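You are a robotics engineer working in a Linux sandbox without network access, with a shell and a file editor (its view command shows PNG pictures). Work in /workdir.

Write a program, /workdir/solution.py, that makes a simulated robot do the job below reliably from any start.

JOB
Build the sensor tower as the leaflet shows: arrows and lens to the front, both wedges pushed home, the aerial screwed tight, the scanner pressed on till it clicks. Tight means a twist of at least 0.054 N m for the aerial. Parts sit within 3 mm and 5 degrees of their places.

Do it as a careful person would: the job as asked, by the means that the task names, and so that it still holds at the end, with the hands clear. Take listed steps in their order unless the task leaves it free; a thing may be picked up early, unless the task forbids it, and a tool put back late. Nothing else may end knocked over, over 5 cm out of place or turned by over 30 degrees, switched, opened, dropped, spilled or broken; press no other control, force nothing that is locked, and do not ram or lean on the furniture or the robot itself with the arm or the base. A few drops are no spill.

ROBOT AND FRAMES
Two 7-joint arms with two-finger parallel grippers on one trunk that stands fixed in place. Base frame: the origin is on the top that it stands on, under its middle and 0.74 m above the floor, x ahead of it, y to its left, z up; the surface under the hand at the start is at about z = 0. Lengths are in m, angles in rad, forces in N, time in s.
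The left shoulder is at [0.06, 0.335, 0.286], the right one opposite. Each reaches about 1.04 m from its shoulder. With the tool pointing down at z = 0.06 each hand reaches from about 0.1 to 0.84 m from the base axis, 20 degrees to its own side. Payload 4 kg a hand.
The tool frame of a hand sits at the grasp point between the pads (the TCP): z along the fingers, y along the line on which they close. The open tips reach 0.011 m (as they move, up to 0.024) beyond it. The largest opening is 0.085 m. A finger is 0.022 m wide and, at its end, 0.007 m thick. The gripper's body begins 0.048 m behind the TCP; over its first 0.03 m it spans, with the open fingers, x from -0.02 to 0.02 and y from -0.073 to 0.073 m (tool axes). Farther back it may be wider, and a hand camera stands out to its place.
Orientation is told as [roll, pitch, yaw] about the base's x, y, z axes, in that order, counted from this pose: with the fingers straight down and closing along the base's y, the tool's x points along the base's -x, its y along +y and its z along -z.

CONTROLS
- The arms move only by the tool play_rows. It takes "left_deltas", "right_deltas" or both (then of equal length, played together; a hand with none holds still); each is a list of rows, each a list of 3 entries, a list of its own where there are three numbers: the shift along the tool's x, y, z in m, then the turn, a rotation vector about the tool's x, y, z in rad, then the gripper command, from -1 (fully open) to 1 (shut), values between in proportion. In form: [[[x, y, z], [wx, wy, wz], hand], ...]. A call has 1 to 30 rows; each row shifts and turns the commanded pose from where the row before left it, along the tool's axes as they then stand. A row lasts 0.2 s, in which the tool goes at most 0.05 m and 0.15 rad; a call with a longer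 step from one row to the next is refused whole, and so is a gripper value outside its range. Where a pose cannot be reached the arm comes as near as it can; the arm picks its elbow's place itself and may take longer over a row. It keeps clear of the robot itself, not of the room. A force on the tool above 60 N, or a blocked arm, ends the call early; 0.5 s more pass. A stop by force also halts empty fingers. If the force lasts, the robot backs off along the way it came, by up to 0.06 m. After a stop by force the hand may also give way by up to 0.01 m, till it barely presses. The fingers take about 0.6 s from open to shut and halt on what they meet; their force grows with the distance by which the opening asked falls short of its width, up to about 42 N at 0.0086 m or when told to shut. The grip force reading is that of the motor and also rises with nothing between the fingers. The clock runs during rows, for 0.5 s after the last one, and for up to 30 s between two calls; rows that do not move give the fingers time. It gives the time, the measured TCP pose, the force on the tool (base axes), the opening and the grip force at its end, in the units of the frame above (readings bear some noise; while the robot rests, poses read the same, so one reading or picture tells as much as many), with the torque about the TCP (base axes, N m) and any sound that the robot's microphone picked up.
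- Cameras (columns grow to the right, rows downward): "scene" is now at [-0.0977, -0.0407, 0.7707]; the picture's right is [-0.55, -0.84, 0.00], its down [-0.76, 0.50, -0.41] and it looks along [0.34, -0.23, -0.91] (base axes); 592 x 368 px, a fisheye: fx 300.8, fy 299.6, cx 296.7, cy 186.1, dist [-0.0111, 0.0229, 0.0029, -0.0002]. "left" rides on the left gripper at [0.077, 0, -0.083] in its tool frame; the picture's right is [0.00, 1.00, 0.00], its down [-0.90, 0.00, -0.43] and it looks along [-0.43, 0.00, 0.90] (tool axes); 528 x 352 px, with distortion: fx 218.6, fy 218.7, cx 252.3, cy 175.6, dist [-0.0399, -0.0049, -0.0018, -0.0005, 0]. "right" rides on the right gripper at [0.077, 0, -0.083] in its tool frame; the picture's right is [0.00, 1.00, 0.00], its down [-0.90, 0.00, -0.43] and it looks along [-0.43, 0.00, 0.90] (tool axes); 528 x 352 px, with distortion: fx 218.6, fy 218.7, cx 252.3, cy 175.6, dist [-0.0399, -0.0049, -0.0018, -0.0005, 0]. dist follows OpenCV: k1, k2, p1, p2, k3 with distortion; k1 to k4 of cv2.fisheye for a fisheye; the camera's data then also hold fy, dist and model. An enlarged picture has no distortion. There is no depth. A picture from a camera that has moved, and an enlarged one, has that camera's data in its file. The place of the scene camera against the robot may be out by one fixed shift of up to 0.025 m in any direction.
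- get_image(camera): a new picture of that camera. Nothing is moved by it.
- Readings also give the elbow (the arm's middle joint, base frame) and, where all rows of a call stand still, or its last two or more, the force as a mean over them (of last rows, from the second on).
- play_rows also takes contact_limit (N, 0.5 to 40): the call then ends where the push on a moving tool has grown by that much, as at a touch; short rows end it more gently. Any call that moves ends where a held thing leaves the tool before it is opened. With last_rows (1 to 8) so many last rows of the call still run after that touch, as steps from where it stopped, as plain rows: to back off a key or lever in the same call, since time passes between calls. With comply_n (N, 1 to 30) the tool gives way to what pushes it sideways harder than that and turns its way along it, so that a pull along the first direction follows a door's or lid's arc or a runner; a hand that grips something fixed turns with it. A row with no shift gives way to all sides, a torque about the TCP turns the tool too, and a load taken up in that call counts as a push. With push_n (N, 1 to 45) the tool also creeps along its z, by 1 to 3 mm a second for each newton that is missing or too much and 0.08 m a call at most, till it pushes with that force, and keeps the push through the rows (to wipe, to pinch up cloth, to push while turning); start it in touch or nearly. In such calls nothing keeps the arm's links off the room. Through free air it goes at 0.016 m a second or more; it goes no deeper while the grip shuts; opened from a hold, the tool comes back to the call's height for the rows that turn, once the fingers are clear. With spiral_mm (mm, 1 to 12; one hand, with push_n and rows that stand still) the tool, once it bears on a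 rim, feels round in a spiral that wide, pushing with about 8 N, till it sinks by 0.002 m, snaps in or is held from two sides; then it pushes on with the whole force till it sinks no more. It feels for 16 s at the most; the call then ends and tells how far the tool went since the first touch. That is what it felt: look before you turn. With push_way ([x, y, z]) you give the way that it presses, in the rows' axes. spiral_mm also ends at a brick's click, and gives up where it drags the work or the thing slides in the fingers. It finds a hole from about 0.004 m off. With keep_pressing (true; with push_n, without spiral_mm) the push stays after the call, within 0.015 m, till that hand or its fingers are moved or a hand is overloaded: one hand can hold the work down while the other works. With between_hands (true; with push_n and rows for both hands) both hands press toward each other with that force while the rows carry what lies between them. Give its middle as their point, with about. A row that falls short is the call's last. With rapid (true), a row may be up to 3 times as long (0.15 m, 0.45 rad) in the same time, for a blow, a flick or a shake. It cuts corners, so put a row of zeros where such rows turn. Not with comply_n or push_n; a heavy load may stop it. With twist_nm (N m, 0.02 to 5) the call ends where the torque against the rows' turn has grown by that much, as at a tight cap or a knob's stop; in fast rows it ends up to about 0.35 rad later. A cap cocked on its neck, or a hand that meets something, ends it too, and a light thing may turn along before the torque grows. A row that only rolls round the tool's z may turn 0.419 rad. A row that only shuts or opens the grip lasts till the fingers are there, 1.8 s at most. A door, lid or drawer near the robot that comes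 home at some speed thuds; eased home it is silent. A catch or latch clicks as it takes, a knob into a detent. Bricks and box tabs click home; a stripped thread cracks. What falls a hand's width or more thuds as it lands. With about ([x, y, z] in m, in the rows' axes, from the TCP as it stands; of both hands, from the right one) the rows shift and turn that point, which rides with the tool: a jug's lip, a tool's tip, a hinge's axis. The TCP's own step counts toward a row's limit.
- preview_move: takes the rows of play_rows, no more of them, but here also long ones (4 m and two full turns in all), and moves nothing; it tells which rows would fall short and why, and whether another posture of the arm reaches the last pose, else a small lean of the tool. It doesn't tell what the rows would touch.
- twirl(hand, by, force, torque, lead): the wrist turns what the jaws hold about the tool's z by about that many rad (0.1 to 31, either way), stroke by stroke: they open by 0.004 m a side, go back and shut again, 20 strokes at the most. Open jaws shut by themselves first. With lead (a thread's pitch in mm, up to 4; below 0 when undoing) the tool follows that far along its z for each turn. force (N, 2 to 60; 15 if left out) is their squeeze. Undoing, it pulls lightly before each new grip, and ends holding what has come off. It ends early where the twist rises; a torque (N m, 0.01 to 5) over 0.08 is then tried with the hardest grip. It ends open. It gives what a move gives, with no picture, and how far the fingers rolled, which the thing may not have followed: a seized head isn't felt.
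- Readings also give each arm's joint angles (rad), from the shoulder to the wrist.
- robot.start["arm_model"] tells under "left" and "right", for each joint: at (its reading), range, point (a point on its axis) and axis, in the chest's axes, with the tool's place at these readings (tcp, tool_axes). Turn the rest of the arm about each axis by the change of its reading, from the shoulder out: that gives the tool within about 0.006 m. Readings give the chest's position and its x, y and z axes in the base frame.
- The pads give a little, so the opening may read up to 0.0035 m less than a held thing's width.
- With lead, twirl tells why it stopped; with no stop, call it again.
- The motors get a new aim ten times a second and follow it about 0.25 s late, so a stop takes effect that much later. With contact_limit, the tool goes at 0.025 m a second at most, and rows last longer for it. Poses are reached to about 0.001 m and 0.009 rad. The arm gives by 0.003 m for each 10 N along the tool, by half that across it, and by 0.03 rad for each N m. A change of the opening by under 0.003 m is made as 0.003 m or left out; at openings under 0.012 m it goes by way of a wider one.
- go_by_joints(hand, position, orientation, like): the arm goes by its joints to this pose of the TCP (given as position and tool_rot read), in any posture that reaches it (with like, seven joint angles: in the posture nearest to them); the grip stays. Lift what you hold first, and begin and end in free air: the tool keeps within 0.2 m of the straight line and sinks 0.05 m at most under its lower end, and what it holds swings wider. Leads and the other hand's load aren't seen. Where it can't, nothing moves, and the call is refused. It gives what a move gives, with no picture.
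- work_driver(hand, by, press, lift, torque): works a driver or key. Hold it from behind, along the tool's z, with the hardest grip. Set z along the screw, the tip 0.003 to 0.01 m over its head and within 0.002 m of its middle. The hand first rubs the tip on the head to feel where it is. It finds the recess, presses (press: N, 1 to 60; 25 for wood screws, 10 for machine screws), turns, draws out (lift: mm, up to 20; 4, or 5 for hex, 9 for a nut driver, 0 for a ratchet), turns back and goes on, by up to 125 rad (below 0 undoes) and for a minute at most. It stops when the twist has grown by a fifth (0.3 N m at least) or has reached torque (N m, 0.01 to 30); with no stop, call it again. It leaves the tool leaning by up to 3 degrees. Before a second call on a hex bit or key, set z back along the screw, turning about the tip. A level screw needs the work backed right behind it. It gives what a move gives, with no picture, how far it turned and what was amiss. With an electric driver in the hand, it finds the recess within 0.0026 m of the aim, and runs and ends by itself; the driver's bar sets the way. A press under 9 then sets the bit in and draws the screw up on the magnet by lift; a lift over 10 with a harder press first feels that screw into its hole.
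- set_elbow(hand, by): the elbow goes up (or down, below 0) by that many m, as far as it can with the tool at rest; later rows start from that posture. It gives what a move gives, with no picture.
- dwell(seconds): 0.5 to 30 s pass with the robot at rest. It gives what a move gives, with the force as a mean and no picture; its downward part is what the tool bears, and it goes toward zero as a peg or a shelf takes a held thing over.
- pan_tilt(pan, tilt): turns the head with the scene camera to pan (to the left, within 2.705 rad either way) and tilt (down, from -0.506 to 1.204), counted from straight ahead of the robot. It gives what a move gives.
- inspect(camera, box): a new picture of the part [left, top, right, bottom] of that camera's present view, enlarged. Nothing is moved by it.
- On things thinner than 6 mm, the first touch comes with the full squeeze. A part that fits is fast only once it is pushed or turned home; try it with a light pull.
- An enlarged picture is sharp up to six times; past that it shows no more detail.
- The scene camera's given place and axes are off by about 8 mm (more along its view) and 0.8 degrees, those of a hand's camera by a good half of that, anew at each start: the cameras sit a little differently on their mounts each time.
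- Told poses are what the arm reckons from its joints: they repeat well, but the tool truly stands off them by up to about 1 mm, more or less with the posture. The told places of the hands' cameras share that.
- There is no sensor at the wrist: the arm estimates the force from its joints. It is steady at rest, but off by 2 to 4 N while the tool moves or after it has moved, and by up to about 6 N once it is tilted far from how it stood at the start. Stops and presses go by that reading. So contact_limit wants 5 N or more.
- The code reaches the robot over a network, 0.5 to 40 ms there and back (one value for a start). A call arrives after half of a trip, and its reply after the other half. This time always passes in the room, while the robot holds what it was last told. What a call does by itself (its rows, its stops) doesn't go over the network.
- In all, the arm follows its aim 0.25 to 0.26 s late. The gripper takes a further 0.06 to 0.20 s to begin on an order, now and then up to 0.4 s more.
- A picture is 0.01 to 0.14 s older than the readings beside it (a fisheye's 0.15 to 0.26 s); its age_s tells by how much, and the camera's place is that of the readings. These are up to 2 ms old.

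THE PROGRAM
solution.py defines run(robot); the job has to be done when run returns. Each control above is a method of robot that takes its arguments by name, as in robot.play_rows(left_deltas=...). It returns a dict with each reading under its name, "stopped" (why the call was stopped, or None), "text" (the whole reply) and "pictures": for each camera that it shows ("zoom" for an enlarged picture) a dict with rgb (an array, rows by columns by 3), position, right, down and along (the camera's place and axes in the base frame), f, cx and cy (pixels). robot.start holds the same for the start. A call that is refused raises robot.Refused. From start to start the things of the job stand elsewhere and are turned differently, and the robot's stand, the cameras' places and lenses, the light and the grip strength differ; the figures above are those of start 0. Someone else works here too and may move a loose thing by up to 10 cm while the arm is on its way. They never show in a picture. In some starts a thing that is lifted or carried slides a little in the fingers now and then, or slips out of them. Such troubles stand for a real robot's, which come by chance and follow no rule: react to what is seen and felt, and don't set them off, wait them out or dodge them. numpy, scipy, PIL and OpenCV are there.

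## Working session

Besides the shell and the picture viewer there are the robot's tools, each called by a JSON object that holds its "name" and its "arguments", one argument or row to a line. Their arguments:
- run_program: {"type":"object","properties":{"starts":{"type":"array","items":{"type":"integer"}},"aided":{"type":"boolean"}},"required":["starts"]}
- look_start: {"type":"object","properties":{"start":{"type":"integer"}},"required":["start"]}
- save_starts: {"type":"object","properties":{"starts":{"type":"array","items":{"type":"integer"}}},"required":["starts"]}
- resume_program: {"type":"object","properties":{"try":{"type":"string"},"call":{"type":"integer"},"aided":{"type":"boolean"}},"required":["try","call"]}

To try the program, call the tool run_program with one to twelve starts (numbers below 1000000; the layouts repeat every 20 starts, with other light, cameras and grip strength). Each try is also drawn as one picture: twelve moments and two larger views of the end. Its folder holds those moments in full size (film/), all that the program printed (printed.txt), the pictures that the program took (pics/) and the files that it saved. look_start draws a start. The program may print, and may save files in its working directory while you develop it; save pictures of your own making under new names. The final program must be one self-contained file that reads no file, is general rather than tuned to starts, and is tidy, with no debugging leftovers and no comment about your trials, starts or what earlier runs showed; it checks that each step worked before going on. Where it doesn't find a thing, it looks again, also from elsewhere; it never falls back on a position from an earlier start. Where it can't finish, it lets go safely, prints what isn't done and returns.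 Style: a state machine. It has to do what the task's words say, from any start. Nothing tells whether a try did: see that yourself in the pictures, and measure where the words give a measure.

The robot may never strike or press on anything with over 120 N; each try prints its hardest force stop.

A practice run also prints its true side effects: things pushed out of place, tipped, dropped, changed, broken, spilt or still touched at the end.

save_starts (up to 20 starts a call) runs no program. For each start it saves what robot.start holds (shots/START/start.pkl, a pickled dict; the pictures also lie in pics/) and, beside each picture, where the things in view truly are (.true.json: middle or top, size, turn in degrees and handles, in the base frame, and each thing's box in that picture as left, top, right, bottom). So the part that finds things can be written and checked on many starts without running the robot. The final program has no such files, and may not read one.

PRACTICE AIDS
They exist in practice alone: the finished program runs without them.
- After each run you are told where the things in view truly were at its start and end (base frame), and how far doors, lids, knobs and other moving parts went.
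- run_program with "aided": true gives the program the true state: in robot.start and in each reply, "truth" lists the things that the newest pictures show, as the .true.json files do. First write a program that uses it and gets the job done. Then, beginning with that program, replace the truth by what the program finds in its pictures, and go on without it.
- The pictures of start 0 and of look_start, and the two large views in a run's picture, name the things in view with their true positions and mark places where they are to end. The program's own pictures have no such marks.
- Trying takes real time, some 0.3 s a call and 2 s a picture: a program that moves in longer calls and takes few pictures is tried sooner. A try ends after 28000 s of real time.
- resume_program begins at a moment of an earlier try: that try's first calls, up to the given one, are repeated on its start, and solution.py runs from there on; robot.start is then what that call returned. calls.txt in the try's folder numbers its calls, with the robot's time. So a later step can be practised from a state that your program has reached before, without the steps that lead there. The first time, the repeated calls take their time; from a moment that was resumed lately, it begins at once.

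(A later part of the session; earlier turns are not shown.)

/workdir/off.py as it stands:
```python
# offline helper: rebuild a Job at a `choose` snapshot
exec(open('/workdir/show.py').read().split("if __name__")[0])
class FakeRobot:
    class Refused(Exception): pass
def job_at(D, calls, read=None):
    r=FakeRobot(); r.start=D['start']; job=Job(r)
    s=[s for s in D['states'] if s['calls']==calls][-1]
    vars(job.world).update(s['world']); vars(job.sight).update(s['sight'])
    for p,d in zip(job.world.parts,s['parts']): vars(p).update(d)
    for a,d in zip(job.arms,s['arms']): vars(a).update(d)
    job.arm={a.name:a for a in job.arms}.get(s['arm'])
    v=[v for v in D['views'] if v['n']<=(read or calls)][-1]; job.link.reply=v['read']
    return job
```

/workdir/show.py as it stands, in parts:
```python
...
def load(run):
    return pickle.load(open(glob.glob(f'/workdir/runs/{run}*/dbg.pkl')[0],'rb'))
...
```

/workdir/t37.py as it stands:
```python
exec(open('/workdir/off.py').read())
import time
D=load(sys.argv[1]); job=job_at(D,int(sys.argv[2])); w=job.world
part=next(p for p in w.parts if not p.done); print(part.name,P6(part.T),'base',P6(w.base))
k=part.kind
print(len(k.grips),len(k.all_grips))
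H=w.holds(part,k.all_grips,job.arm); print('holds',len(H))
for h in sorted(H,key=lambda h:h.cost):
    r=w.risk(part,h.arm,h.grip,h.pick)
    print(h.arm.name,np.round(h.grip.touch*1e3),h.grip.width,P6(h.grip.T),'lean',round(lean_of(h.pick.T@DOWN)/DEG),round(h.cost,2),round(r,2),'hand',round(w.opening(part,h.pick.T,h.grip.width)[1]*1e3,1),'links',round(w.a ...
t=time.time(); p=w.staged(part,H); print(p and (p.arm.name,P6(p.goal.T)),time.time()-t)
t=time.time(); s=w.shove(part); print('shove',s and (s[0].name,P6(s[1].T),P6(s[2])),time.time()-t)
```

{"name": "run_program", "arguments": {
  "starts": [120,122,124,125,127,129,131,132],
  "aided": true
}}

```text
start 120: the program ran to its end; ended at 1893 s after 772 calls; force stops 0; side effects: none; picture: runs/027_start120/film.png
truly, at the start (base frame, m): tower base middle [0.229, -0.056, 0.011], turned -177.0 degrees; gyro module middle [0.167, -0.197, 0.011], turned 52.0 degrees; tabbed side wall middle [0.375, 0.195, 0.07], turned -90.0 degrees; tabbed side wall middle [0.425, 0.195, 0.07], turned -90.0 degrees; notched front panel middle [0.275, 0.196, 0.047], turned -90.0 degrees; windowed rear panel middle [0.325, 0.195, 0.047], turned -90.0 degrees; camera middle [0.406, -0.02, 0.015], turned -122.0 degrees; roof plate middle [0.405, -0.272, 0.012], turned -88.0 degrees; wedge middle [0.294, -0.314, 0.013], turned -118.0 degrees; wedge middle [0.328, -0.436, 0.013], turned -97.0 degrees; laser scanner middle [0.189, 0.128, 0.024], turned -82.0 degrees; aerial middle [0.399, 0.103, 0.055], turned -90.0 degrees; leaflet middle [0.584, -0.055, 0.133], turned -90.0 degrees; panel holder middle [0.35, 0.18, 0.017], turned -90.0 degrees
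truly, at the end (base frame, m): tower base middle [0.232, -0.049, 0.011], turned -176.0 degrees; gyro module middle [0.232, -0.049, 0.028], turned -176.0 degrees; tabbed side wall middle [0.187, -0.052, 0.063], turned -87.0 degrees; tabbed side wall middle [0.277, -0.046, 0.063], turned -86.0 degrees; notched front panel middle [0.229, -0.004, 0.052], turned -176.0 degrees; windowed rear panel middle [0.234, -0.094, 0.052], turned -177.0 degrees; camera middle [0.229, 0.001, 0.071], turned -176.0 degrees; roof plate middle [0.232, -0.049, 0.099], turned -176.0 degrees; wedge middle [0.28, -0.046, 0.112], turned 5.0 degrees; wedge middle [0.184, -0.052, 0.112], turned -176.0 degrees; laser scanner middle [0.232, -0.049, 0.123], turned -82.0 degrees; aerial middle [0.179, -0.098, 0.145], turned -102.0 degrees
lower: the tower isn't where it was
carry: the arm was stopped: stopped (left hand): the held thing left the tool; the commanded pose is now the measured one
sink: the rear panel doesn't go in
lift: INDUCED drop of the camera in lift
lift: the hand was stopped: stopped in row 8 (right hand): the held thing left the tool; the commanded pose is now the measured one
lift: INDUCED drop of the left wedge in lift
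carry: INDUCED drop of the aerial in carry
carry: matmul: Input operand 1 does not have enough dimensions (has 0, gufunc core with signature (n?,k),(k,m?)->(n?,m?) requires 1)
lower: the tower isn't where it was
The tower is built.
calls 772 cpu 283

start 122: the program ran to its end; ended at 1380 s after 413 calls; force stops 0; side effects: none; picture: runs/027_start122/film.png
truly, at the start (base frame, m): tower base middle [0.31, -0.067, 0.011], turned -86.0 degrees; gyro module middle [0.097, -0.195, 0.011], turned -145.0 degrees; tabbed side wall middle [0.367, 0.205, 0.07], turned -93.0 degrees; tabbed side wall middle [0.417, 0.202, 0.07], turned -93.0 degrees; notched front panel middle [0.267, 0.209, 0.047], turned -93.0 degrees; windowed rear panel middle [0.317, 0.207, 0.047], turned -93.0 degrees; camera middle [0.179, -0.134, 0.015], turned -66.0 degrees; roof plate middle [0.35, -0.278, 0.012], turned -95.0 degrees; wedge middle [0.219, -0.282, 0.013], turned -124.0 degrees; wedge middle [0.333, -0.449, 0.013], turned -100.0 degrees; laser scanner middle [0.106, 0.017, 0.024], turned -103.0 degrees; aerial middle [0.387, 0.112, 0.055], turned -93.0 degrees; leaflet middle [0.572, -0.132, 0.133], turned -88.0 degrees; panel holder middle [0.341, 0.191, 0.017], turned -93.0 degrees
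truly, at the end (base frame, m): tower base middle [0.31, -0.067, 0.011], turned -86.0 degrees; gyro module middle [0.31, -0.067, 0.028], turned -86.0 degrees; tabbed side wall middle [0.313, -0.112, 0.063], turned -176.0 degrees; tabbed side wall middle [0.307, -0.022, 0.063], turned -176.0 degrees; notched front panel middle [0.267, 0.209, 0.047], turned -93.0 degrees; windowed rear panel middle [0.43, 0.014, 0.006], turned -88.0 degrees; camera middle [0.179, -0.134, 0.015], turned -66.0 degrees; roof plate middle [0.35, -0.278, 0.012], turned -95.0 degrees; wedge middle [0.219, -0.282, 0.013], turned -124.0 degrees; wedge middle [0.333, -0.449, 0.013], turned -100.0 degrees; laser scanner middle [0.106, 0.017, 0.024], turned -103.0 degrees; aerial middle [0.387, 0.112, 0.055], turned -93.0 degrees
lower: INDUCED drop of the right wall in lower
lower: the tower isn't where it was
withdraw: the hand was stopped: stopped in row 6 (right hand): the held thing left the tool; the commanded pose is now the measured one
shove: there is no way to take the rear panel
shove: there is no way to take the rear panel
shove: there is no way to take the rear panel
shove: there is no way to take the rear panel
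shove: there is no way to take the rear panel
shove: there is no way to take the rear panel
Not done: rear panel, front panel, camera, roof, left wedge, right wedge, aerial, scanner
calls 413 cpu 461

start 124: the program ran to its end; ended at 861 s after 404 calls; force stops 0; side effects: none; picture: runs/027_start124/film.png
truly, at the start (base frame, m): tower base middle [0.29, -0.009, 0.011], turned -89.0 degrees; gyro module middle [0.131, -0.133, 0.011], turned -97.0 degrees; tabbed side wall middle [0.382, 0.219, 0.07], turned -93.0 degrees; tabbed side wall middle [0.432, 0.216, 0.07], turned -93.0 degrees; notched front panel middle [0.282, 0.223, 0.047], turned -93.0 degrees; windowed rear panel middle [0.332, 0.221, 0.047], turned -93.0 degrees; camera middle [0.056, -0.113, 0.015], turned 13.0 degrees; roof plate middle [0.356, -0.217, 0.012], turned -80.0 degrees; wedge middle [0.267, -0.348, 0.013], turned -79.0 degrees; wedge middle [0.248, -0.235, 0.013], turned -100.0 degrees; laser scanner middle [0.106, 0.004, 0.024], turned -85.0 degrees; aerial middle [0.403, 0.126, 0.055], turned -93.0 degrees; leaflet middle [0.584, -0.005, 0.133], turned -90.0 degrees; panel holder middle [0.357, 0.205, 0.017], turned -93.0 degrees
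truly, at the end (base frame, m): tower base middle [0.29, -0.009, 0.011], turned -89.0 degrees; tabbed side wall middle [0.291, -0.054, 0.063], turned -179.0 degrees; tabbed side wall middle [0.289, 0.036, 0.063], turned -178.0 degrees; notched front panel middle [0.245, -0.01, 0.052], turned -88.0 degrees; windowed rear panel middle [0.335, -0.008, 0.052], turned 92.0 degrees; camera middle [0.239, -0.01, 0.071], turned -88.0 degrees; roof plate middle [0.29, -0.009, 0.099], turned -88.0 degrees; wedge middle [0.292, -0.057, 0.112], turned -87.0 degrees; wedge middle [0.289, 0.039, 0.112], turned 92.0 degrees; laser scanner middle [0.29, -0.009, 0.123], turned -124.0 degrees; aerial middle [0.338, -0.064, 0.145], turned -87.0 degrees
lower: the tower isn't where it was
lower: INDUCED drop of the camera in lower
lower: the tower isn't where it was
lift: INDUCED drop of the scanner in lift
The tower is built.
calls 404 cpu 84

start 125: the program ran to its end; ended at 1036 s after 476 calls; force stops 0; side effects: none; picture: runs/027_start125/film.png
truly, at the start (base frame, m): tower base middle [0.368, 0.085, 0.011], turned -80.0 degrees; gyro module middle [0.178, -0.062, 0.011], turned 19.0 degrees; tabbed side wall middle [0.308, 0.393, 0.07], turned -83.0 degrees; tabbed side wall middle [0.357, 0.399, 0.07], turned -83.0 degrees; notched front panel middle [0.208, 0.38, 0.047], turned -83.0 degrees; windowed rear panel middle [0.258, 0.387, 0.047], turned -83.0 degrees; camera middle [0.169, 0.043, 0.015], turned -140.0 degrees; roof plate middle [0.371, -0.127, 0.012], turned -84.0 degrees; wedge middle [0.238, -0.235, 0.013], turned -88.0 degrees; wedge middle [0.485, -0.197, 0.013], turned -65.0 degrees; laser scanner middle [0.2, 0.211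, 0.024], turned -80.0 degrees; aerial middle [0.344, 0.305, 0.055], turned -83.0 degrees; panel holder middle [0.285, 0.375, 0.017], turned -83.0 degrees; leaflet middle [0.584, 0.095, 0.133], turned -90.0 degrees
truly, at the end (base frame, m): tower base middle [0.354, 0.038, 0.011], turned -75.0 degrees; tabbed side wall middle [0.365, -0.006, 0.063], turned -166.0 degrees; tabbed side wall middle [0.342, 0.081, 0.063], turned -165.0 degrees; notched front panel middle [0.31, 0.027, 0.052], turned -76.0 degrees; windowed rear panel middle [0.397, 0.049, 0.052], turned -76.0 degrees; camera middle [0.305, 0.025, 0.071], turned -76.0 degrees; roof plate middle [0.354, 0.038, 0.099], turned -75.0 degrees; wedge middle [0.366, -0.01, 0.112], turned -76.0 degrees; wedge middle [0.341, 0.085, 0.112], turned 106.0 degrees; laser scanner middle [0.354, 0.038, 0.123], turned -119.0 degrees; aerial middle [0.412, -0.004, 0.145], turned -149.0 degrees
grasp: the gyro module isn't between the fingers
lower: the tower isn't where it was
carry: INDUCED drop of the camera in carry
lift: INDUCED drop of the left wedge in lift
lower: INDUCED drop of the right wedge in lower
lower: the tower isn't where it was
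The tower is built.
calls 476 cpu 95

start 127: the program ran to its end; ended at 916 s after 438 calls; force stops 0; side effects: none; picture: runs/027_start127/film.png
truly, at the start (base frame, m): tower base middle [0.269, -0.074, 0.011], turned -91.0 degrees; gyro module middle [0.418, -0.04, 0.011], turned -93.0 degrees; tabbed side wall middle [0.383, 0.23, 0.07], turned -90.0 degrees; tabbed side wall middle [0.433, 0.23, 0.07], turned -90.0 degrees; notched front panel middle [0.283, 0.231, 0.047], turned -90.0 degrees; windowed rear panel middle [0.333, 0.231, 0.047], turned -90.0 degrees; camera middle [0.101, -0.142, 0.015], turned 173.0 degrees; roof plate middle [0.34, -0.278, 0.012], turned -87.0 degrees; wedge middle [0.299, -0.42, 0.013], turned -105.0 degrees; wedge middle [0.482, -0.351, 0.013], turned -52.0 degrees; laser scanner middle [0.267, 0.071, 0.024], turned -100.0 degrees; aerial middle [0.408, 0.138, 0.055], turned -90.0 degrees; leaflet middle [0.584, -0.055, 0.133], turned -90.0 degrees; panel holder middle [0.358, 0.215, 0.017], turned -90.0 degrees
truly, at the end (base frame, m): tower base middle [0.269, -0.074, 0.011], turned -91.0 degrees; gyro module middle [0.27, -0.073, 0.028], turned -91.0 degrees; tabbed side wall middle [0.268, -0.118, 0.063], turned 179.0 degrees; tabbed side wall middle [0.269, -0.028, 0.063], turned 179.0 degrees; notched front panel middle [0.224, -0.073, 0.052], turned -91.0 degrees; windowed rear panel middle [0.314, -0.074, 0.052], turned -91.0 degrees; camera middle [0.218, -0.072, 0.071], turned -91.0 degrees; roof plate middle [0.268, -0.073, 0.099], turned -90.0 degrees; wedge middle [0.268, -0.122, 0.112], turned -91.0 degrees; wedge middle [0.269, -0.025, 0.112], turned 90.0 degrees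; laser scanner middle [0.268, -0.073, 0.123], turned -124.0 degrees; aerial middle [0.314, -0.13, 0.145], turned -148.0 degrees
lift: INDUCED drop of the right wall in lift
lower: the tower isn't where it was
lower: INDUCED drop of the camera in lower
carry: INDUCED drop of the right wedge in carry
lower: the tower isn't where it was
The tower is built.
calls 438 cpu 78

start 129: the program ran to its end; ended at 876 s after 413 calls; force stops 0; side effects: none; picture: runs/027_start129/film.png
truly, at the start (base frame, m): tower base middle [0.313, 0.091, 0.011], turned -100.0 degrees; gyro module middle [0.169, 0.14, 0.011], turned -146.0 degrees; tabbed side wall middle [0.372, 0.389, 0.07], turned -79.0 degrees; tabbed side wall middle [0.421, 0.398, 0.07], turned -79.0 degrees; notched front panel middle [0.274, 0.37, 0.047], turned -79.0 degrees; windowed rear panel middle [0.323, 0.379, 0.047], turned -79.0 degrees; camera middle [0.113, -0.116, 0.015], turned -102.0 degrees; roof plate middle [0.366, -0.123, 0.012], turned -94.0 degrees; wedge middle [0.28, -0.278, 0.013], turned -90.0 degrees; wedge middle [0.406, -0.276, 0.013], turned -73.0 degrees; laser scanner middle [0.134, 0.242, 0.024], turned -143.0 degrees; aerial middle [0.414, 0.303, 0.055], turned -79.0 degrees; leaflet middle [0.584, 0.095, 0.133], turned -90.0 degrees; panel holder middle [0.35, 0.369, 0.017], turned -79.0 degrees
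truly, at the end (base frame, m): tower base middle [0.298, 0.048, 0.011], turned -99.0 degrees; tabbed side wall middle [0.291, 0.004, 0.063], turned 171.0 degrees; tabbed side wall middle [0.305, 0.093, 0.063], turned 171.0 degrees; notched front panel middle [0.254, 0.056, 0.052], turned -99.0 degrees; windowed rear panel middle [0.342, 0.041, 0.052], turned -99.0 degrees; camera middle [0.248, 0.057, 0.071], turned -99.0 degrees; roof plate middle [0.298, 0.049, 0.099], turned -99.0 degrees; wedge middle [0.291, 0.001, 0.112], turned -99.0 degrees; wedge middle [0.306, 0.097, 0.112], turned 81.0 degrees; laser scanner middle [0.298, 0.049, 0.123], turned -178.0 degrees; aerial middle [0.335, -0.014, 0.145], turned 60.0 degrees
lower: the tower isn't where it was
lift: INDUCED drop of the camera in lift
lift: INDUCED drop of the aerial in lift
lower: the tower isn't where it was
The tower is built.
calls 412 cpu 81

start 131: the program ran to its end; ended at 678 s after 401 calls; force stops 0; side effects: none; picture: runs/027_start131/film.png
truly, at the start (base frame, m): tower base middle [0.297, 0.022, 0.011], turned 0.0 degrees; gyro module middle [0.06, -0.128, 0.011], turned -153.0 degrees; tabbed side wall middle [0.312, 0.278, 0.07], turned -90.0 degrees; tabbed side wall middle [0.362, 0.278, 0.07], turned -90.0 degrees; notched front panel middle [0.212, 0.277, 0.047], turned -90.0 degrees; windowed rear panel middle [0.262, 0.277, 0.047], turned -90.0 degrees; camera middle [0.141, -0.029, 0.015], turned -141.0 degrees; roof plate middle [0.302, -0.22, 0.012], turned -100.0 degrees; wedge middle [0.147, -0.333, 0.013], turned -98.0 degrees; wedge middle [0.429, -0.26, 0.013], turned -80.0 degrees; laser scanner middle [0.09, 0.069, 0.024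], turned -85.0 degrees; aerial middle [0.338, 0.186, 0.055], turned -90.0 degrees; leaflet middle [0.528, -0.004, 0.133], turned -89.0 degrees; panel holder middle [0.288, 0.263, 0.017], turned -90.0 degrees
truly, at the end (base frame, m): tower base middle [0.296, 0.022, 0.011], turned 0.0 degrees; tabbed side wall middle [0.341, 0.022, 0.063], turned -90.0 degrees; tabbed side wall middle [0.251, 0.023, 0.063], turned -90.0 degrees; windowed rear panel middle [0.296, 0.068, 0.052], turned 180.0 degrees; roof plate middle [0.296, 0.023, 0.099], turned 0.0 degrees; wedge middle [0.147, -0.333, 0.013], turned -98.0 degrees; wedge middle [0.429, -0.26, 0.013], turned -80.0 degrees; laser scanner middle [0.09, 0.069, 0.024], turned -85.0 degrees; aerial middle [0.389, 0.126, 0.006], turned -146.0 degrees
carry: INDUCED drop of the left wall in carry
lower: the tower isn't where it was
carry: INDUCED drop of the front panel in carry
carry: there is no free way
lower: INDUCED drop of the roof in lower
survey: the base isn't in sight
survey: the base isn't in sight
survey: the base isn't in sight
survey: the base isn't in sight
survey: the base isn't in sight
survey: the base isn't in sight
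survey: the base isn't in sight
survey: the base isn't in sight
survey: the base isn't in sight
survey: the base isn't in sight
survey: the base isn't in sight
survey: the base isn't in sight
Not done: roof, left wedge, right wedge, aerial, scanner
calls 401 cpu 128

start 132: the program ran to its end; ended at 440 s after 274 calls; force stops 0; side effects: none; picture: runs/027_start132/film.png
truly, at the start (base frame, m): tower base middle [0.3, 0.033, 0.011], turned -90.0 degrees; gyro module middle [0.132, -0.116, 0.011], turned 161.0 degrees; tabbed side wall middle [0.365, 0.339, 0.07], turned -89.0 degrees; tabbed side wall middle [0.415, 0.339, 0.07], turned -89.0 degrees; notched front panel middle [0.265, 0.337, 0.047], turned -89.0 degrees; windowed rear panel middle [0.315, 0.338, 0.047], turned -89.0 degrees; camera middle [0.195, -0.229, 0.015], turned 60.0 degrees; roof plate middle [0.375, -0.17, 0.012], turned -90.0 degrees; wedge middle [0.242, -0.325, 0.013], turned -124.0 degrees; wedge middle [0.459, -0.294, 0.013], turned -55.0 degrees; laser scanner middle [0.155, 0.175, 0.024], turned -122.0 degrees; aerial middle [0.391, 0.247, 0.055], turned -89.0 degrees; leaflet middle [0.574, -0.011, 0.133], turned -92.0 degrees; panel holder middle [0.34, 0.323, 0.017], turned -89.0 degrees
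truly, at the end (base frame, m): tower base middle [0.3, 0.033, 0.011], turned -90.0 degrees; gyro module middle [0.132, -0.116, 0.011], turned 161.0 degrees; tabbed side wall middle [0.365, 0.339, 0.07], turned -89.0 degrees; tabbed side wall middle [0.415, 0.339, 0.07], turned -89.0 degrees; notched front panel middle [0.265, 0.337, 0.047], turned -89.0 degrees; windowed rear panel middle [0.315, 0.338, 0.047], turned -89.0 degrees; camera middle [0.195, -0.229, 0.015], turned 60.0 degrees; roof plate middle [0.375, -0.17, 0.012], turned -90.0 degrees; wedge middle [0.242, -0.325, 0.013], turned -124.0 degrees; wedge middle [0.459, -0.294, 0.013], turned -55.0 degrees; laser scanner middle [0.155, 0.175, 0.024], turned -122.0 degrees; aerial middle [0.391, 0.247, 0.055], turned -89.0 degrees
calibrate: the base isn't seen from the hand
calibrate: the base isn't seen from the hand
calibrate: the base isn't seen from the hand
calibrate: the base isn't seen from the hand
calibrate: the base isn't seen from the hand
calibrate: the base isn't seen from the hand
calibrate: the base isn't seen from the hand
calibrate: the base isn't seen from the hand
calibrate: the base isn't seen from the hand
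calibrate: the base isn't seen from the hand
calibrate: the base isn't seen from the hand
calibrate: the base isn't seen from the hand
calibrate: the base isn't seen from the hand
Not done: gyro module, left wall, right wall, rear panel, front panel, camera, roof, left wedge, right wedge, aerial, scanner
calls 274 cpu 45
```

```bash
cd /workdir && head -60 runs/027_start132/notes.txt | grep -v "      #" | cut -c1-170; echo ----120; grep -B3 -A22 "matmul" runs/027_start120/notes.txt | grep -v "truth" | cut -c1-170 | head -30; echo ---129;  grep -n "^!!\|truth tower\|seek\|still BASE\|^== choose" runs/027_start129/notes.txt | cut -c1-150 | head -24
```

```text
== begin None call 0 t=0.0
room [268.3  54.   -7.8  -0.2   1.   -0.2] 0.9 [543.8 -14.3  -8.1  -0.3   0.  -92.6] 0.92
   seek BASE [(1.55), (1.38), (0.88), (0.8)] [262.7  30.9  -0.2  -0.   -0.  -90.3]
   round [(1.15), (0.48), (0.99), (0.37)] [-0.2  -0.4  -0.48 -0.46]
   seek HOLDER [(1.4), (0.54), (0.43), (0.31)] [305.  316.8  -0.3  -0.1   0.  -89.7]
   round [(1.68), (0.74)] [0. 0.]
== calibrate None call 14 t=17.0
   calibrate 0.37 [265.8  39.5  -3.9   0.5  -0.2 -89.4]
   calibrate 0.37 [268.1  27.6  -2.2   0.5  -0.5 -89.7]
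   calibrate 0.91 [294.1  33.8  -2.5  -0.5   0.1 -89.6]
!! the base isn't seen from the hand
      truth tower base [0.3, 0.033, 0.011] -90.0 0 [0.0, 0.022]
      truth gyro module [0.132, -0.116, 0.011] 161.0 0 [0.0, 0.022]
      truth tabbed side wall [0.365, 0.339, 0.07] -89.0 0 [0.012, 0.129]
      truth tabbed side wall [0.415, 0.339, 0.07] -89.0 0 [0.012, 0.129]
      truth notched front panel [0.265, 0.337, 0.047] -89.0 0 [0.012, 0.082]
      truth windowed rear panel [0.315, 0.338, 0.047] -89.0 0 [0.012, 0.082]
      truth camera [0.195, -0.229, 0.015] 60.0 0 [0.0, 0.029]
      truth roof plate [0.375, -0.17, 0.012] -90.0 0 [0.0, 0.025]
      truth wedge [0.242, -0.325, 0.013] -124.0 0 [0.0, 0.026]
      truth wedge [0.459, -0.294, 0.013] -55.0 0 [0.0, 0.026]
      truth laser scanner [0.155, 0.175, 0.024] -122.0 0 [0.0, 0.047]
      truth aerial [0.391, 0.247, 0.055] -89.0 0 [0.012, 0.097]
      truth panel holder [0.34, 0.323, 0.017] -89.0 0 [0.0, 0.034]
      truth leaflet [0.574, -0.011, 0.133] -92.0 0 [0.0, 0.265]
== recover None call 21 t=42.1
== begin None call 21 t=42.1
room [268.9  49.1 -13.3  -0.2   0.5  -0.2] 0.91 [544.4 -14.3  -7.7  -0.3   0.  -92.6] 0.92
----120
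      error [-0.58  0.02 -0.09 -0.11 -0.02  0.01]
== carry aerial call 691 t=1628.6
!! MISLED base [-0.55 36.43 -0.11 -0.   -0.    2.52]
!! matmul: Input operand 1 does not have enough dimensions (has 0, gufunc core with signature (n?,k),(k,m?)->(n?,m?) requires 1)
Traceback (most recent call last):
  File "solution.py", line 1719, in run
    state = state()
  File "solution.py", line 2254, in state
    if DROPS: _induce(self, name); _mislead(self, name)
                                   ~~~~~~~~^^^^^^^^^^^^
  File "solution.py", line 2250, in _mislead
    note('!! MISLED base', O6(w.base, T)); w.base = T; job.goal = w.seat(job.part, job.goal.turn, T); break
                                                                  ~~~~~~^^^^^^^^^^^^^^^^^^^^^^^^^^^^
  File "solution.py", line 1172, in seat
    T = base @ part.seat @ S
        ~~~~~~~~~~~~~~~~~^~~
ValueError: matmul: Input operand 1 does not have enough dimensions (has 0, gufunc core with signature (n?,k),(k,m?)->(n?,m?) requires 1)

== recover aerial call 692 t=1628.6
== withdraw aerial call 692 t=1628.6
      #693 t=1631.1 play_rows right 10 {'contact_limit': 20} p=[300.7  50.2 151.9] F=[-1.7, -0.6, -0.3] gap=0.0115 gf=28.6   
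      error [-0.49 -0.08 -0.95 -0.11  0.09  0.01]
== carry aerial call 693 t=1631.1
      #694 t=1634.0 go_by_joints right   p=[430.7 -93.4  93.7] F=[-1.5, -0.8, 0.6] gap=0.0115 gf=29.0   
== set_down aerial call 694 t=1634.0
      #695 view right f=371
      guess 0.79 0.81 [-0.09  0.8   0.03  0.44 -0.02 -0.  ]
      turned 0.89 [ 1.02  0.81 -1.07  0.46  0.81 -0.03]
   held 0.79 [-0.02  0.8  -0.01  0.44 -0.02 -0.01]
      #696 t=1640.0 play_rows right 22 {'contact_limit': 7} p=[429.5 -92.3  39.7] F=[-1.3, -0.7, 0.6] gap=0.0115 gf=29.3 ['stopped in row 22 (right hand): the force on th
---129
15:   seek BASE [(1.52), (1.37), (0.84), (0.66)] [310.1 105.8  -0.1   0.   -0.  -99.2]
18:   seek HOLDER [(1.5), (0.82), (0.59), (0.56)] [346.7 382.6  -0.1   0.    0.  -78.8]
54:   still BASE 1.56 [-0.26 -0.64  0.01  0.02  0.01  0.03]
56:   seek HOLDER [(1.55), (0.64), (0.59), (0.59)] [349.9 369.8  -0.   -0.    0.  -79.2]
59:   seek ROOF [(1.76), (1.57), (1.54), (1.44), (0.52)] [ 365.4 -123.5    0.1    0.    -0.1  -94.5]
60:   seek SCANNER [(1.79)] [132.5 242.2   0.    0.   -0.   -3.8]
61:   seek CAMERA [(1.84), (1.16), (1.03), (0.93), (0.92)] [ 111.8 -116.1   -0.    -0.    -0.  -102. ]
62:   seek GYRO [(1.92), (1.92), (1.92), (1.9), (1.87)] [ 167.8  140.5    0.     0.    -0.  -146. ]
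63:   seek WEDGE [(1.81), (1.73), (1.69), (1.13), (1.1)] [ 406.2 -277.6   -0.     0.     0.   -72.9]
64:   seek WEDGE [(1.73), (1.69), (1.13), (1.13), (1.1)] [ 279.3 -279.7    0.    -0.     0.   -89.7]
65:== choose None call 37 t=75.6
120:== choose gyro module call 58 t=119.3
175:== choose left wall call 81 t=162.1
230:== choose right wall call 103 t=198.2
253:!! MISLED base [ 12.66 -60.89  -0.12  -0.    -0.    -3.27]
262:!! the tower isn't where it was
263:      truth tower base [0.299, 0.048, 0.011] -100.0 0 [0.0, 0.022]
282:   still BASE 0.21 [ 1.69 -0.1  -0.05 -0.01 -0.   -0.23]
283:   seek BASE [(1.34), (1.2), (0.72), (0.67)] [298.4  48.4   0.   -0.   -0.  -99.5]
323:== choose rear panel call 140 t=250.8
381:== choose front panel call 163 t=294.8
410:!! INDUCED drop of the camera in lift
411:      truth tower base [0.299, 0.048, 0.011] -100.0 0 [0.0, 0.022]
427:   still BASE 1.4 [-1.31 -0.65 -0.01 -0.02 -0.01  0.16]
```

View /workdir/runs/027_start132/film.png

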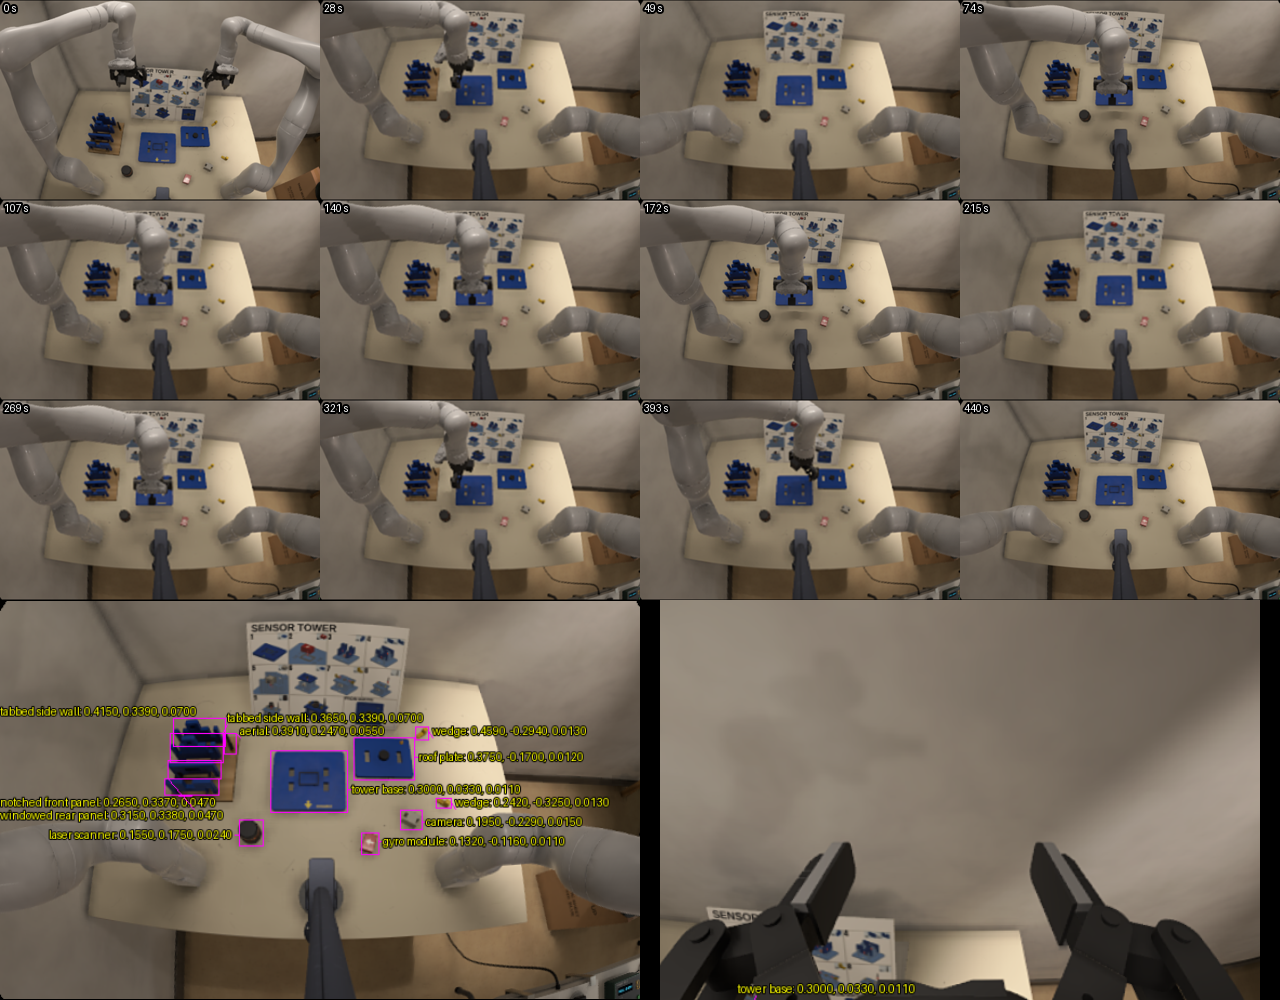

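```bash
cd /workdir && for s in 129 125; do sed -n '1,130p' runs/027_start$s/notes.txt | grep  "calibrate\|mount\|^head\|^room\|seek BASE\|still BASE\|^!!\|truth tower\|  tower\|^== \(lower\|grasp\)" | cut -c1-190; echo; done; python - <<'E'
exec(open('/workdir/off.py').read())
for r in ('027_start129','027_start125'):
    D=load(r); last=None
    for v in D['views']:
        for t in v['truth'] or []:
            if t['name']=='tower base' and (last is None or np.abs(np.array(t['centre'])-last).max()>0.003): last=np.array(t['centre']); print(r,v['n'],v['camera'],t['centre'],t['yaw'])
E
```

```text
room [300.1 110.   -5.8   0.1  -0.1   0.2] 0.92 [586.1 110.9   3.   -0.2  -0.  -89.9] 1.0
   seek BASE [(1.52), (1.37), (0.84), (0.66)] [310.1 105.8  -0.1   0.   -0.  -99.2]
== calibrate None call 14 t=17.6
   calibrate 0.86 [314.1  94.5   5.1   0.   -0.3 -99.8]
   calibrate 0.96 [315.2  88.2   4.9  -0.5   0.1 -99.8]
   calibrate 0.94 [309.5  91.5   4.5   0.3   0.4 -99.8]
mount left [-0.8  2.4  5.8  0.3 -0.1 -0. ] [312.9  91.1   0.    0.    0.  -99.8] [-0.3  0.8  1.9  0.9 -0.3 -0.1 -0.2 -0.2  0.3 -0.3 -0.2  0.1  0.2  0.1  0.1 -0.6  0.3  0.2 -0.1  0.1 -0.4  0.
   calibrate 0.94 [314.1  98.2  -6.2  -0.4   0.2 -99.7]
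   calibrate 0.93 [305.7  88.1  -6.5  -0.3  -0.5 -99.7]
   calibrate 0.81 [318.3  86.1  -5.6   0.1   0.1 -99.7]
mount right [ 4.4 -1.4 -7.7  0.2  0.1 -0.1] [312.8  90.8   0.    0.    0.  -99.6] [ 1.5 -0.5 -2.6  0.6  0.2 -0.3 -0.3 -0.  -0.5 -0.5 -0.2 -0.1  0.5 -0.3 -0.8 -0.3 -0.4  0.2  0.  -0.1  0.4 -0
head [ 8.3 -5.8 -7.2 -0.4  0.4  0.2] 0.94
   still BASE 1.56 [-0.26 -0.64  0.01  0.02  0.01  0.03]
== grasp gyro module call 40 t=92.0
== lower gyro module call 47 t=106.8
   tower 0.98 [ 0.11  0.04  0.63 -0.07  0.12  0.05]
   tower 0.97 [-0.06 -0.04 -0.02 -0.04 -0.03  0.03]
   tower 0.94 [-0.18 -0.76 -0.44  0.06  0.01 -0.14]
== grasp left wall call 62 t=132.8

room [296.8 120.2   6.5   0.4  -0.2   0.7] 0.92 [593.1 121.2   4.8   0.1   0.  -87.5] 0.79
   seek BASE [(1.62), (1.45), (0.81), (0.71)] [370.6 111.6   0.1   0.    0.  -79.1]
== calibrate None call 14 t=17.5
   calibrate 0.88 [369.7  87.1   0.4  -0.3  -0.3 -79.8]
   calibrate 0.99 [368.8  83.2  -0.3  -0.4   0.3 -79.8]
   calibrate 0.85 [366.   86.8   0.1   0.3  -0.1 -79.8]
mount left [-1.9  2.7  0.9  0.2  0.   0.1] [368.1  85.5   0.    0.    0.  -79.9] [-0.6  0.9  0.3  0.7  0.1  0.2  0.1 -0.1  0.2 -0.5 -0.3  0.   0.   0.  -0.5 -0.4  0.1 -0.1 -0.2 -0.  -0.1  0.
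   calibrate 0.93 [374.3  87.2  -8.6   0.2   0.1 -80.2]
   calibrate 0.97 [363.9  90.6  -9.4  -0.4  -0.2 -80.2]
   calibrate 0.87 [367.8  79.5  -8.4  -0.   -0.2 -80.1]
mount right [ 4.9  3.9 -7.5 -0.   0.2 -0. ] [368.2  85.9   0.    0.    0.  -80. ] [ 1.6  1.3 -2.5 -0.1  0.7 -0.1 -0.1 -0.1 -0.1 -0.1  0.2 -0.  -0.  -0.3 -1.1 -0.2 -0.4 -0.3  0.3  0.   0.2  0
head [11.3 -3.   7.6 -0.3  0.7  0.7] 0.98
   still BASE 1.6 [-0.51 -0.16 -0.02  0.01 -0.   -0.06]
== grasp gyro module call 40 t=91.8
!! the gyro module isn't between the fingers
      truth tower base [0.368, 0.085, 0.011] -80.0 0 [0.0, 0.022]
   still BASE 1.6 [-0.46 -0.16 -0.02  0.01 -0.   -0.07]
   tower 0.72 [1.26 0.71 0.21 0.05 0.02 0.18]
   tower 0.95 [-0.19  0.1  -0.05 -0.07 -0.03 -0.09]

027_start129 4 scene [0.313, 0.091, 0.011] -100.0
027_start129 114 left [0.299, 0.048, 0.011] -100.0
027_start125 4 scene [0.368, 0.085, 0.011] -80.0
027_start125 414 left [0.354, 0.038, 0.011] -75.0
```

```bash
cd /workdir && grep -n "^!!\|^== choose rear\|^== shove\|^room" runs/027_start122/notes.txt | head -12 | cut -c1-150; echo; grep -n -A14 "INDUCED drop of the front" runs/027_start131/notes.txt | grep truth | cut -c1-150;  grep -n -B8 "no free way" runs/027_start131/notes.txt | cut -c1-170;  grep -n -A16 "INDUCED drop of the roof" runs/027_start131/notes.txt | grep -v view | cut -c1-170
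```

```text
7:room [292.2 -69.3   2.4  -0.    0.8   0.3] 0.9 [ 567.5 -143.5    8.2   -0.3    0.1  -88. ] 0.94
215:!! INDUCED drop of the right wall in lower
290:!! MISLED base [-24.56 -10.     0.01   0.     0.    -6.01]
299:!! the tower isn't where it was
307:!! the hand was stopped: stopped in row 6 (right hand): the held thing left the tool; the commanded pose is now the measured one
336:== choose rear panel call 149 t=271.4
363:== choose rear panel call 163 t=325.8
364:== shove rear panel call 163 t=325.8
388:== choose rear panel call 175 t=390.6
415:== choose rear panel call 189 t=442.1
416:== shove rear panel call 189 t=442.1
441:== choose rear panel call 202 t=505.7

440-      truth tower base [0.297, 0.022, 0.011] 0.0 0 [0.0, 0.022]
441-      truth notched front panel [0.338, 0.158, 0.026] -124.0 95 [0.016, 0.036]
442-      truth windowed rear panel [0.296, 0.068, 0.052] 180.0 0 [0.017, 0.086]
443-      truth panel holder [0.287, 0.263, 0.017] -90.0 0 [0.0, 0.034]
511-      #226 t=467.4 play_rows left 1  p=[356.8 185.1  43.1] F=[-0.4, 1.8, 1.9] gap=0.0852 gf=0.0   
512-      error [-0.18 -0.59 -0.47  0.18  0.29 -0.08]
513-      #227 t=468.9 play_rows left 1  p=[357.6 185.1  43.3] F=[-1.4, 2.6, 0.8] gap=0.0696 gf=34.3   
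514-      error [-0.05  0.05 -0.98 -0.02 -0.08  0.17]
515-== lift front panel call 227 t=468.9
516-      #228 t=472.2 play_rows left 14 {'contact_limit': 15} p=[356.8 185.3  98.4] F=[-0.8, 1.8, 0.0] gap=0.0696 gf=34.1   
517-      error [-0.27 -0.73 -0.8  -0.02 -0.02  0.17]
518-== carry front panel call 228 t=472.2
519:!! there is no free way
700:!! INDUCED drop of the roof in lower
701-      truth tower base [0.296, 0.022, 0.011] 0.0 0 [0.0, 0.022]
702-      truth roof plate [0.296, 0.023, 0.099] 0.0 0 [0.087, 0.111]
703-== recover roof call 302 t=641.3
704-      #303 t=642.5 play_rows right 1  p=[296.1  22.8 171.1] F=[1.0, 1.7, 0.3] gap=0.0079 gf=0.1   
705-      error [-0.26 -0.    0.26 -0.21 -0.04 -0.15]
706-      #304 t=646.1 play_rows right 15 {'contact_limit': 12} p=[295.9  22.3 242.5] F=[1.5, 0.7, -2.1] gap=0.0079 gf=0.0   
707-      error [ 0.21 -0.11 -1.14 -0.21 -0.04 -0.15]
708-== survey roof call 304 t=646.1
709-      #305 t=654.5 go_by_joints right   p=[ 466.8 -328.2  694.1] F=[1.6, -0.5, 1.3] gap=0.0079 gf=0.0   
```

```bash
cd /workdir && grep "found\|^== choose rear\|^== shove" runs/027_start122/notes.txt | cut -c1-120 | head -24 | tail -18; python t37.py 027_start122 189 2>&1 | cut -c1-150 | tail -14; grep -A12 "^== search rear panel call 182" runs/027_start122/notes.txt | grep view
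```

```text
== shove rear panel call 163 t=325.8
== choose rear panel call 175 t=390.6
   found [436.   1.   5.] 89 truth [([0.267, 0.209, 0.047], 0), ([0.436, 0.003, 0.006], 90)]
   found [436.   1.   6.] 90 truth [([0.267, 0.209, 0.047], 0), ([0.436, 0.003, 0.006], 90)]
== choose rear panel call 189 t=442.1
== shove rear panel call 189 t=442.1
== choose rear panel call 202 t=505.7
   found [433. -44.   5.] 89 truth [([0.267, 0.209, 0.047], 0), ([0.433, -0.042, 0.006], 90)]
   found [433. -44.   7.] 90 truth [([0.267, 0.209, 0.047], 0), ([0.433, -0.042, 0.006], 90)]
== choose rear panel call 216 t=559.3
== shove rear panel call 216 t=559.3
== choose rear panel call 229 t=625.0
   found [433.   8.   6.] 90 truth [([0.267, 0.209, 0.047], 0), ([0.433, 0.009, 0.006], 90)]
   found [433.   9.   7.] 90 truth [([0.267, 0.209, 0.047], 0), ([0.433, 0.009, 0.006], 90)]
== choose rear panel call 243 t=678.0
== shove rear panel call 243 t=678.0
== choose rear panel call 255 t=730.5
   found [431. -38.   5.] 90 truth [([0.267, 0.209, 0.047], 0), ([0.431, -0.037, 0.006], 90)]
left [-25.   0.  35.] 0.07 [ -9.8 -15.2  35.  -90.    0.   45. ] lean 45 2.46 inf hand -20.5 links 21
left [21. -4. 35.] 0.07 [ 33.1 -15.2  35.  -90.    0.   45. ] lean 45 2.46 inf hand -19.5 links 21
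left [25.  0. 35.] 0.07 [  9.8 -15.2  35.  -90.    0.  -45. ] lean 45 2.51 inf hand -19.7 links 30
right [-21.  -4.  35.] 0.07 [-33.1 -15.2  35.  -90.    0.  -45. ] lean 45 2.67 inf hand -19.0 links 30
left [-25.   0.  35.] 0.07 [  -9.8  -15.2   35.    90.     0.  -135. ] lean 45 3.01 inf hand -20.5 links 30
left [ 0.  0. 35.] 0.07 [  15.2  -15.2   35.    90.     0.  -135. ] lean 45 3.01 inf hand -16.8 links 30
right [ 0.  0. 35.] 0.07 [-22.9 -13.2  35.   90.    0.  120. ] lean 60 3.29 inf hand -24.4 links -14
right [25.  0. 35.] 0.07 [  2.1 -13.2  35.   90.    0.  120. ] lean 60 3.29 inf hand -24.4 links -14
right [-22.  -4.  35.] 0.07 [-37.6 -13.1  35.   90.    0.  120. ] lean 60 3.36 inf hand -24.6 links -15
left [ 0.  0. 35.] 0.07 [ 22.9 -13.2  35.  -90.    0.   60. ] lean 60 3.57 inf hand -26.4 links -14
left [-25.   0.  35.] 0.07 [ -2.1 -13.2  35.  -90.    0.   60. ] lean 60 3.57 inf hand -26.4 links -14
left [22. -4. 35.] 0.07 [ 37.6 -13.1  35.  -90.    0.   60. ] lean 60 4.14 inf hand -26.2 links -15
None 23.25955891609192
shove ('left', array([ 459.6,   95.9,   29.8, -169.8,  -11.7, -129.8]), array([ 444. ,   37.9,   29.8, -169.8,  -11.7, -129.8])) 1.5446226596832275
      #184 view right f=274
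      #185 view right f=430
      #187 view right f=369
      #189 view right f=429
```

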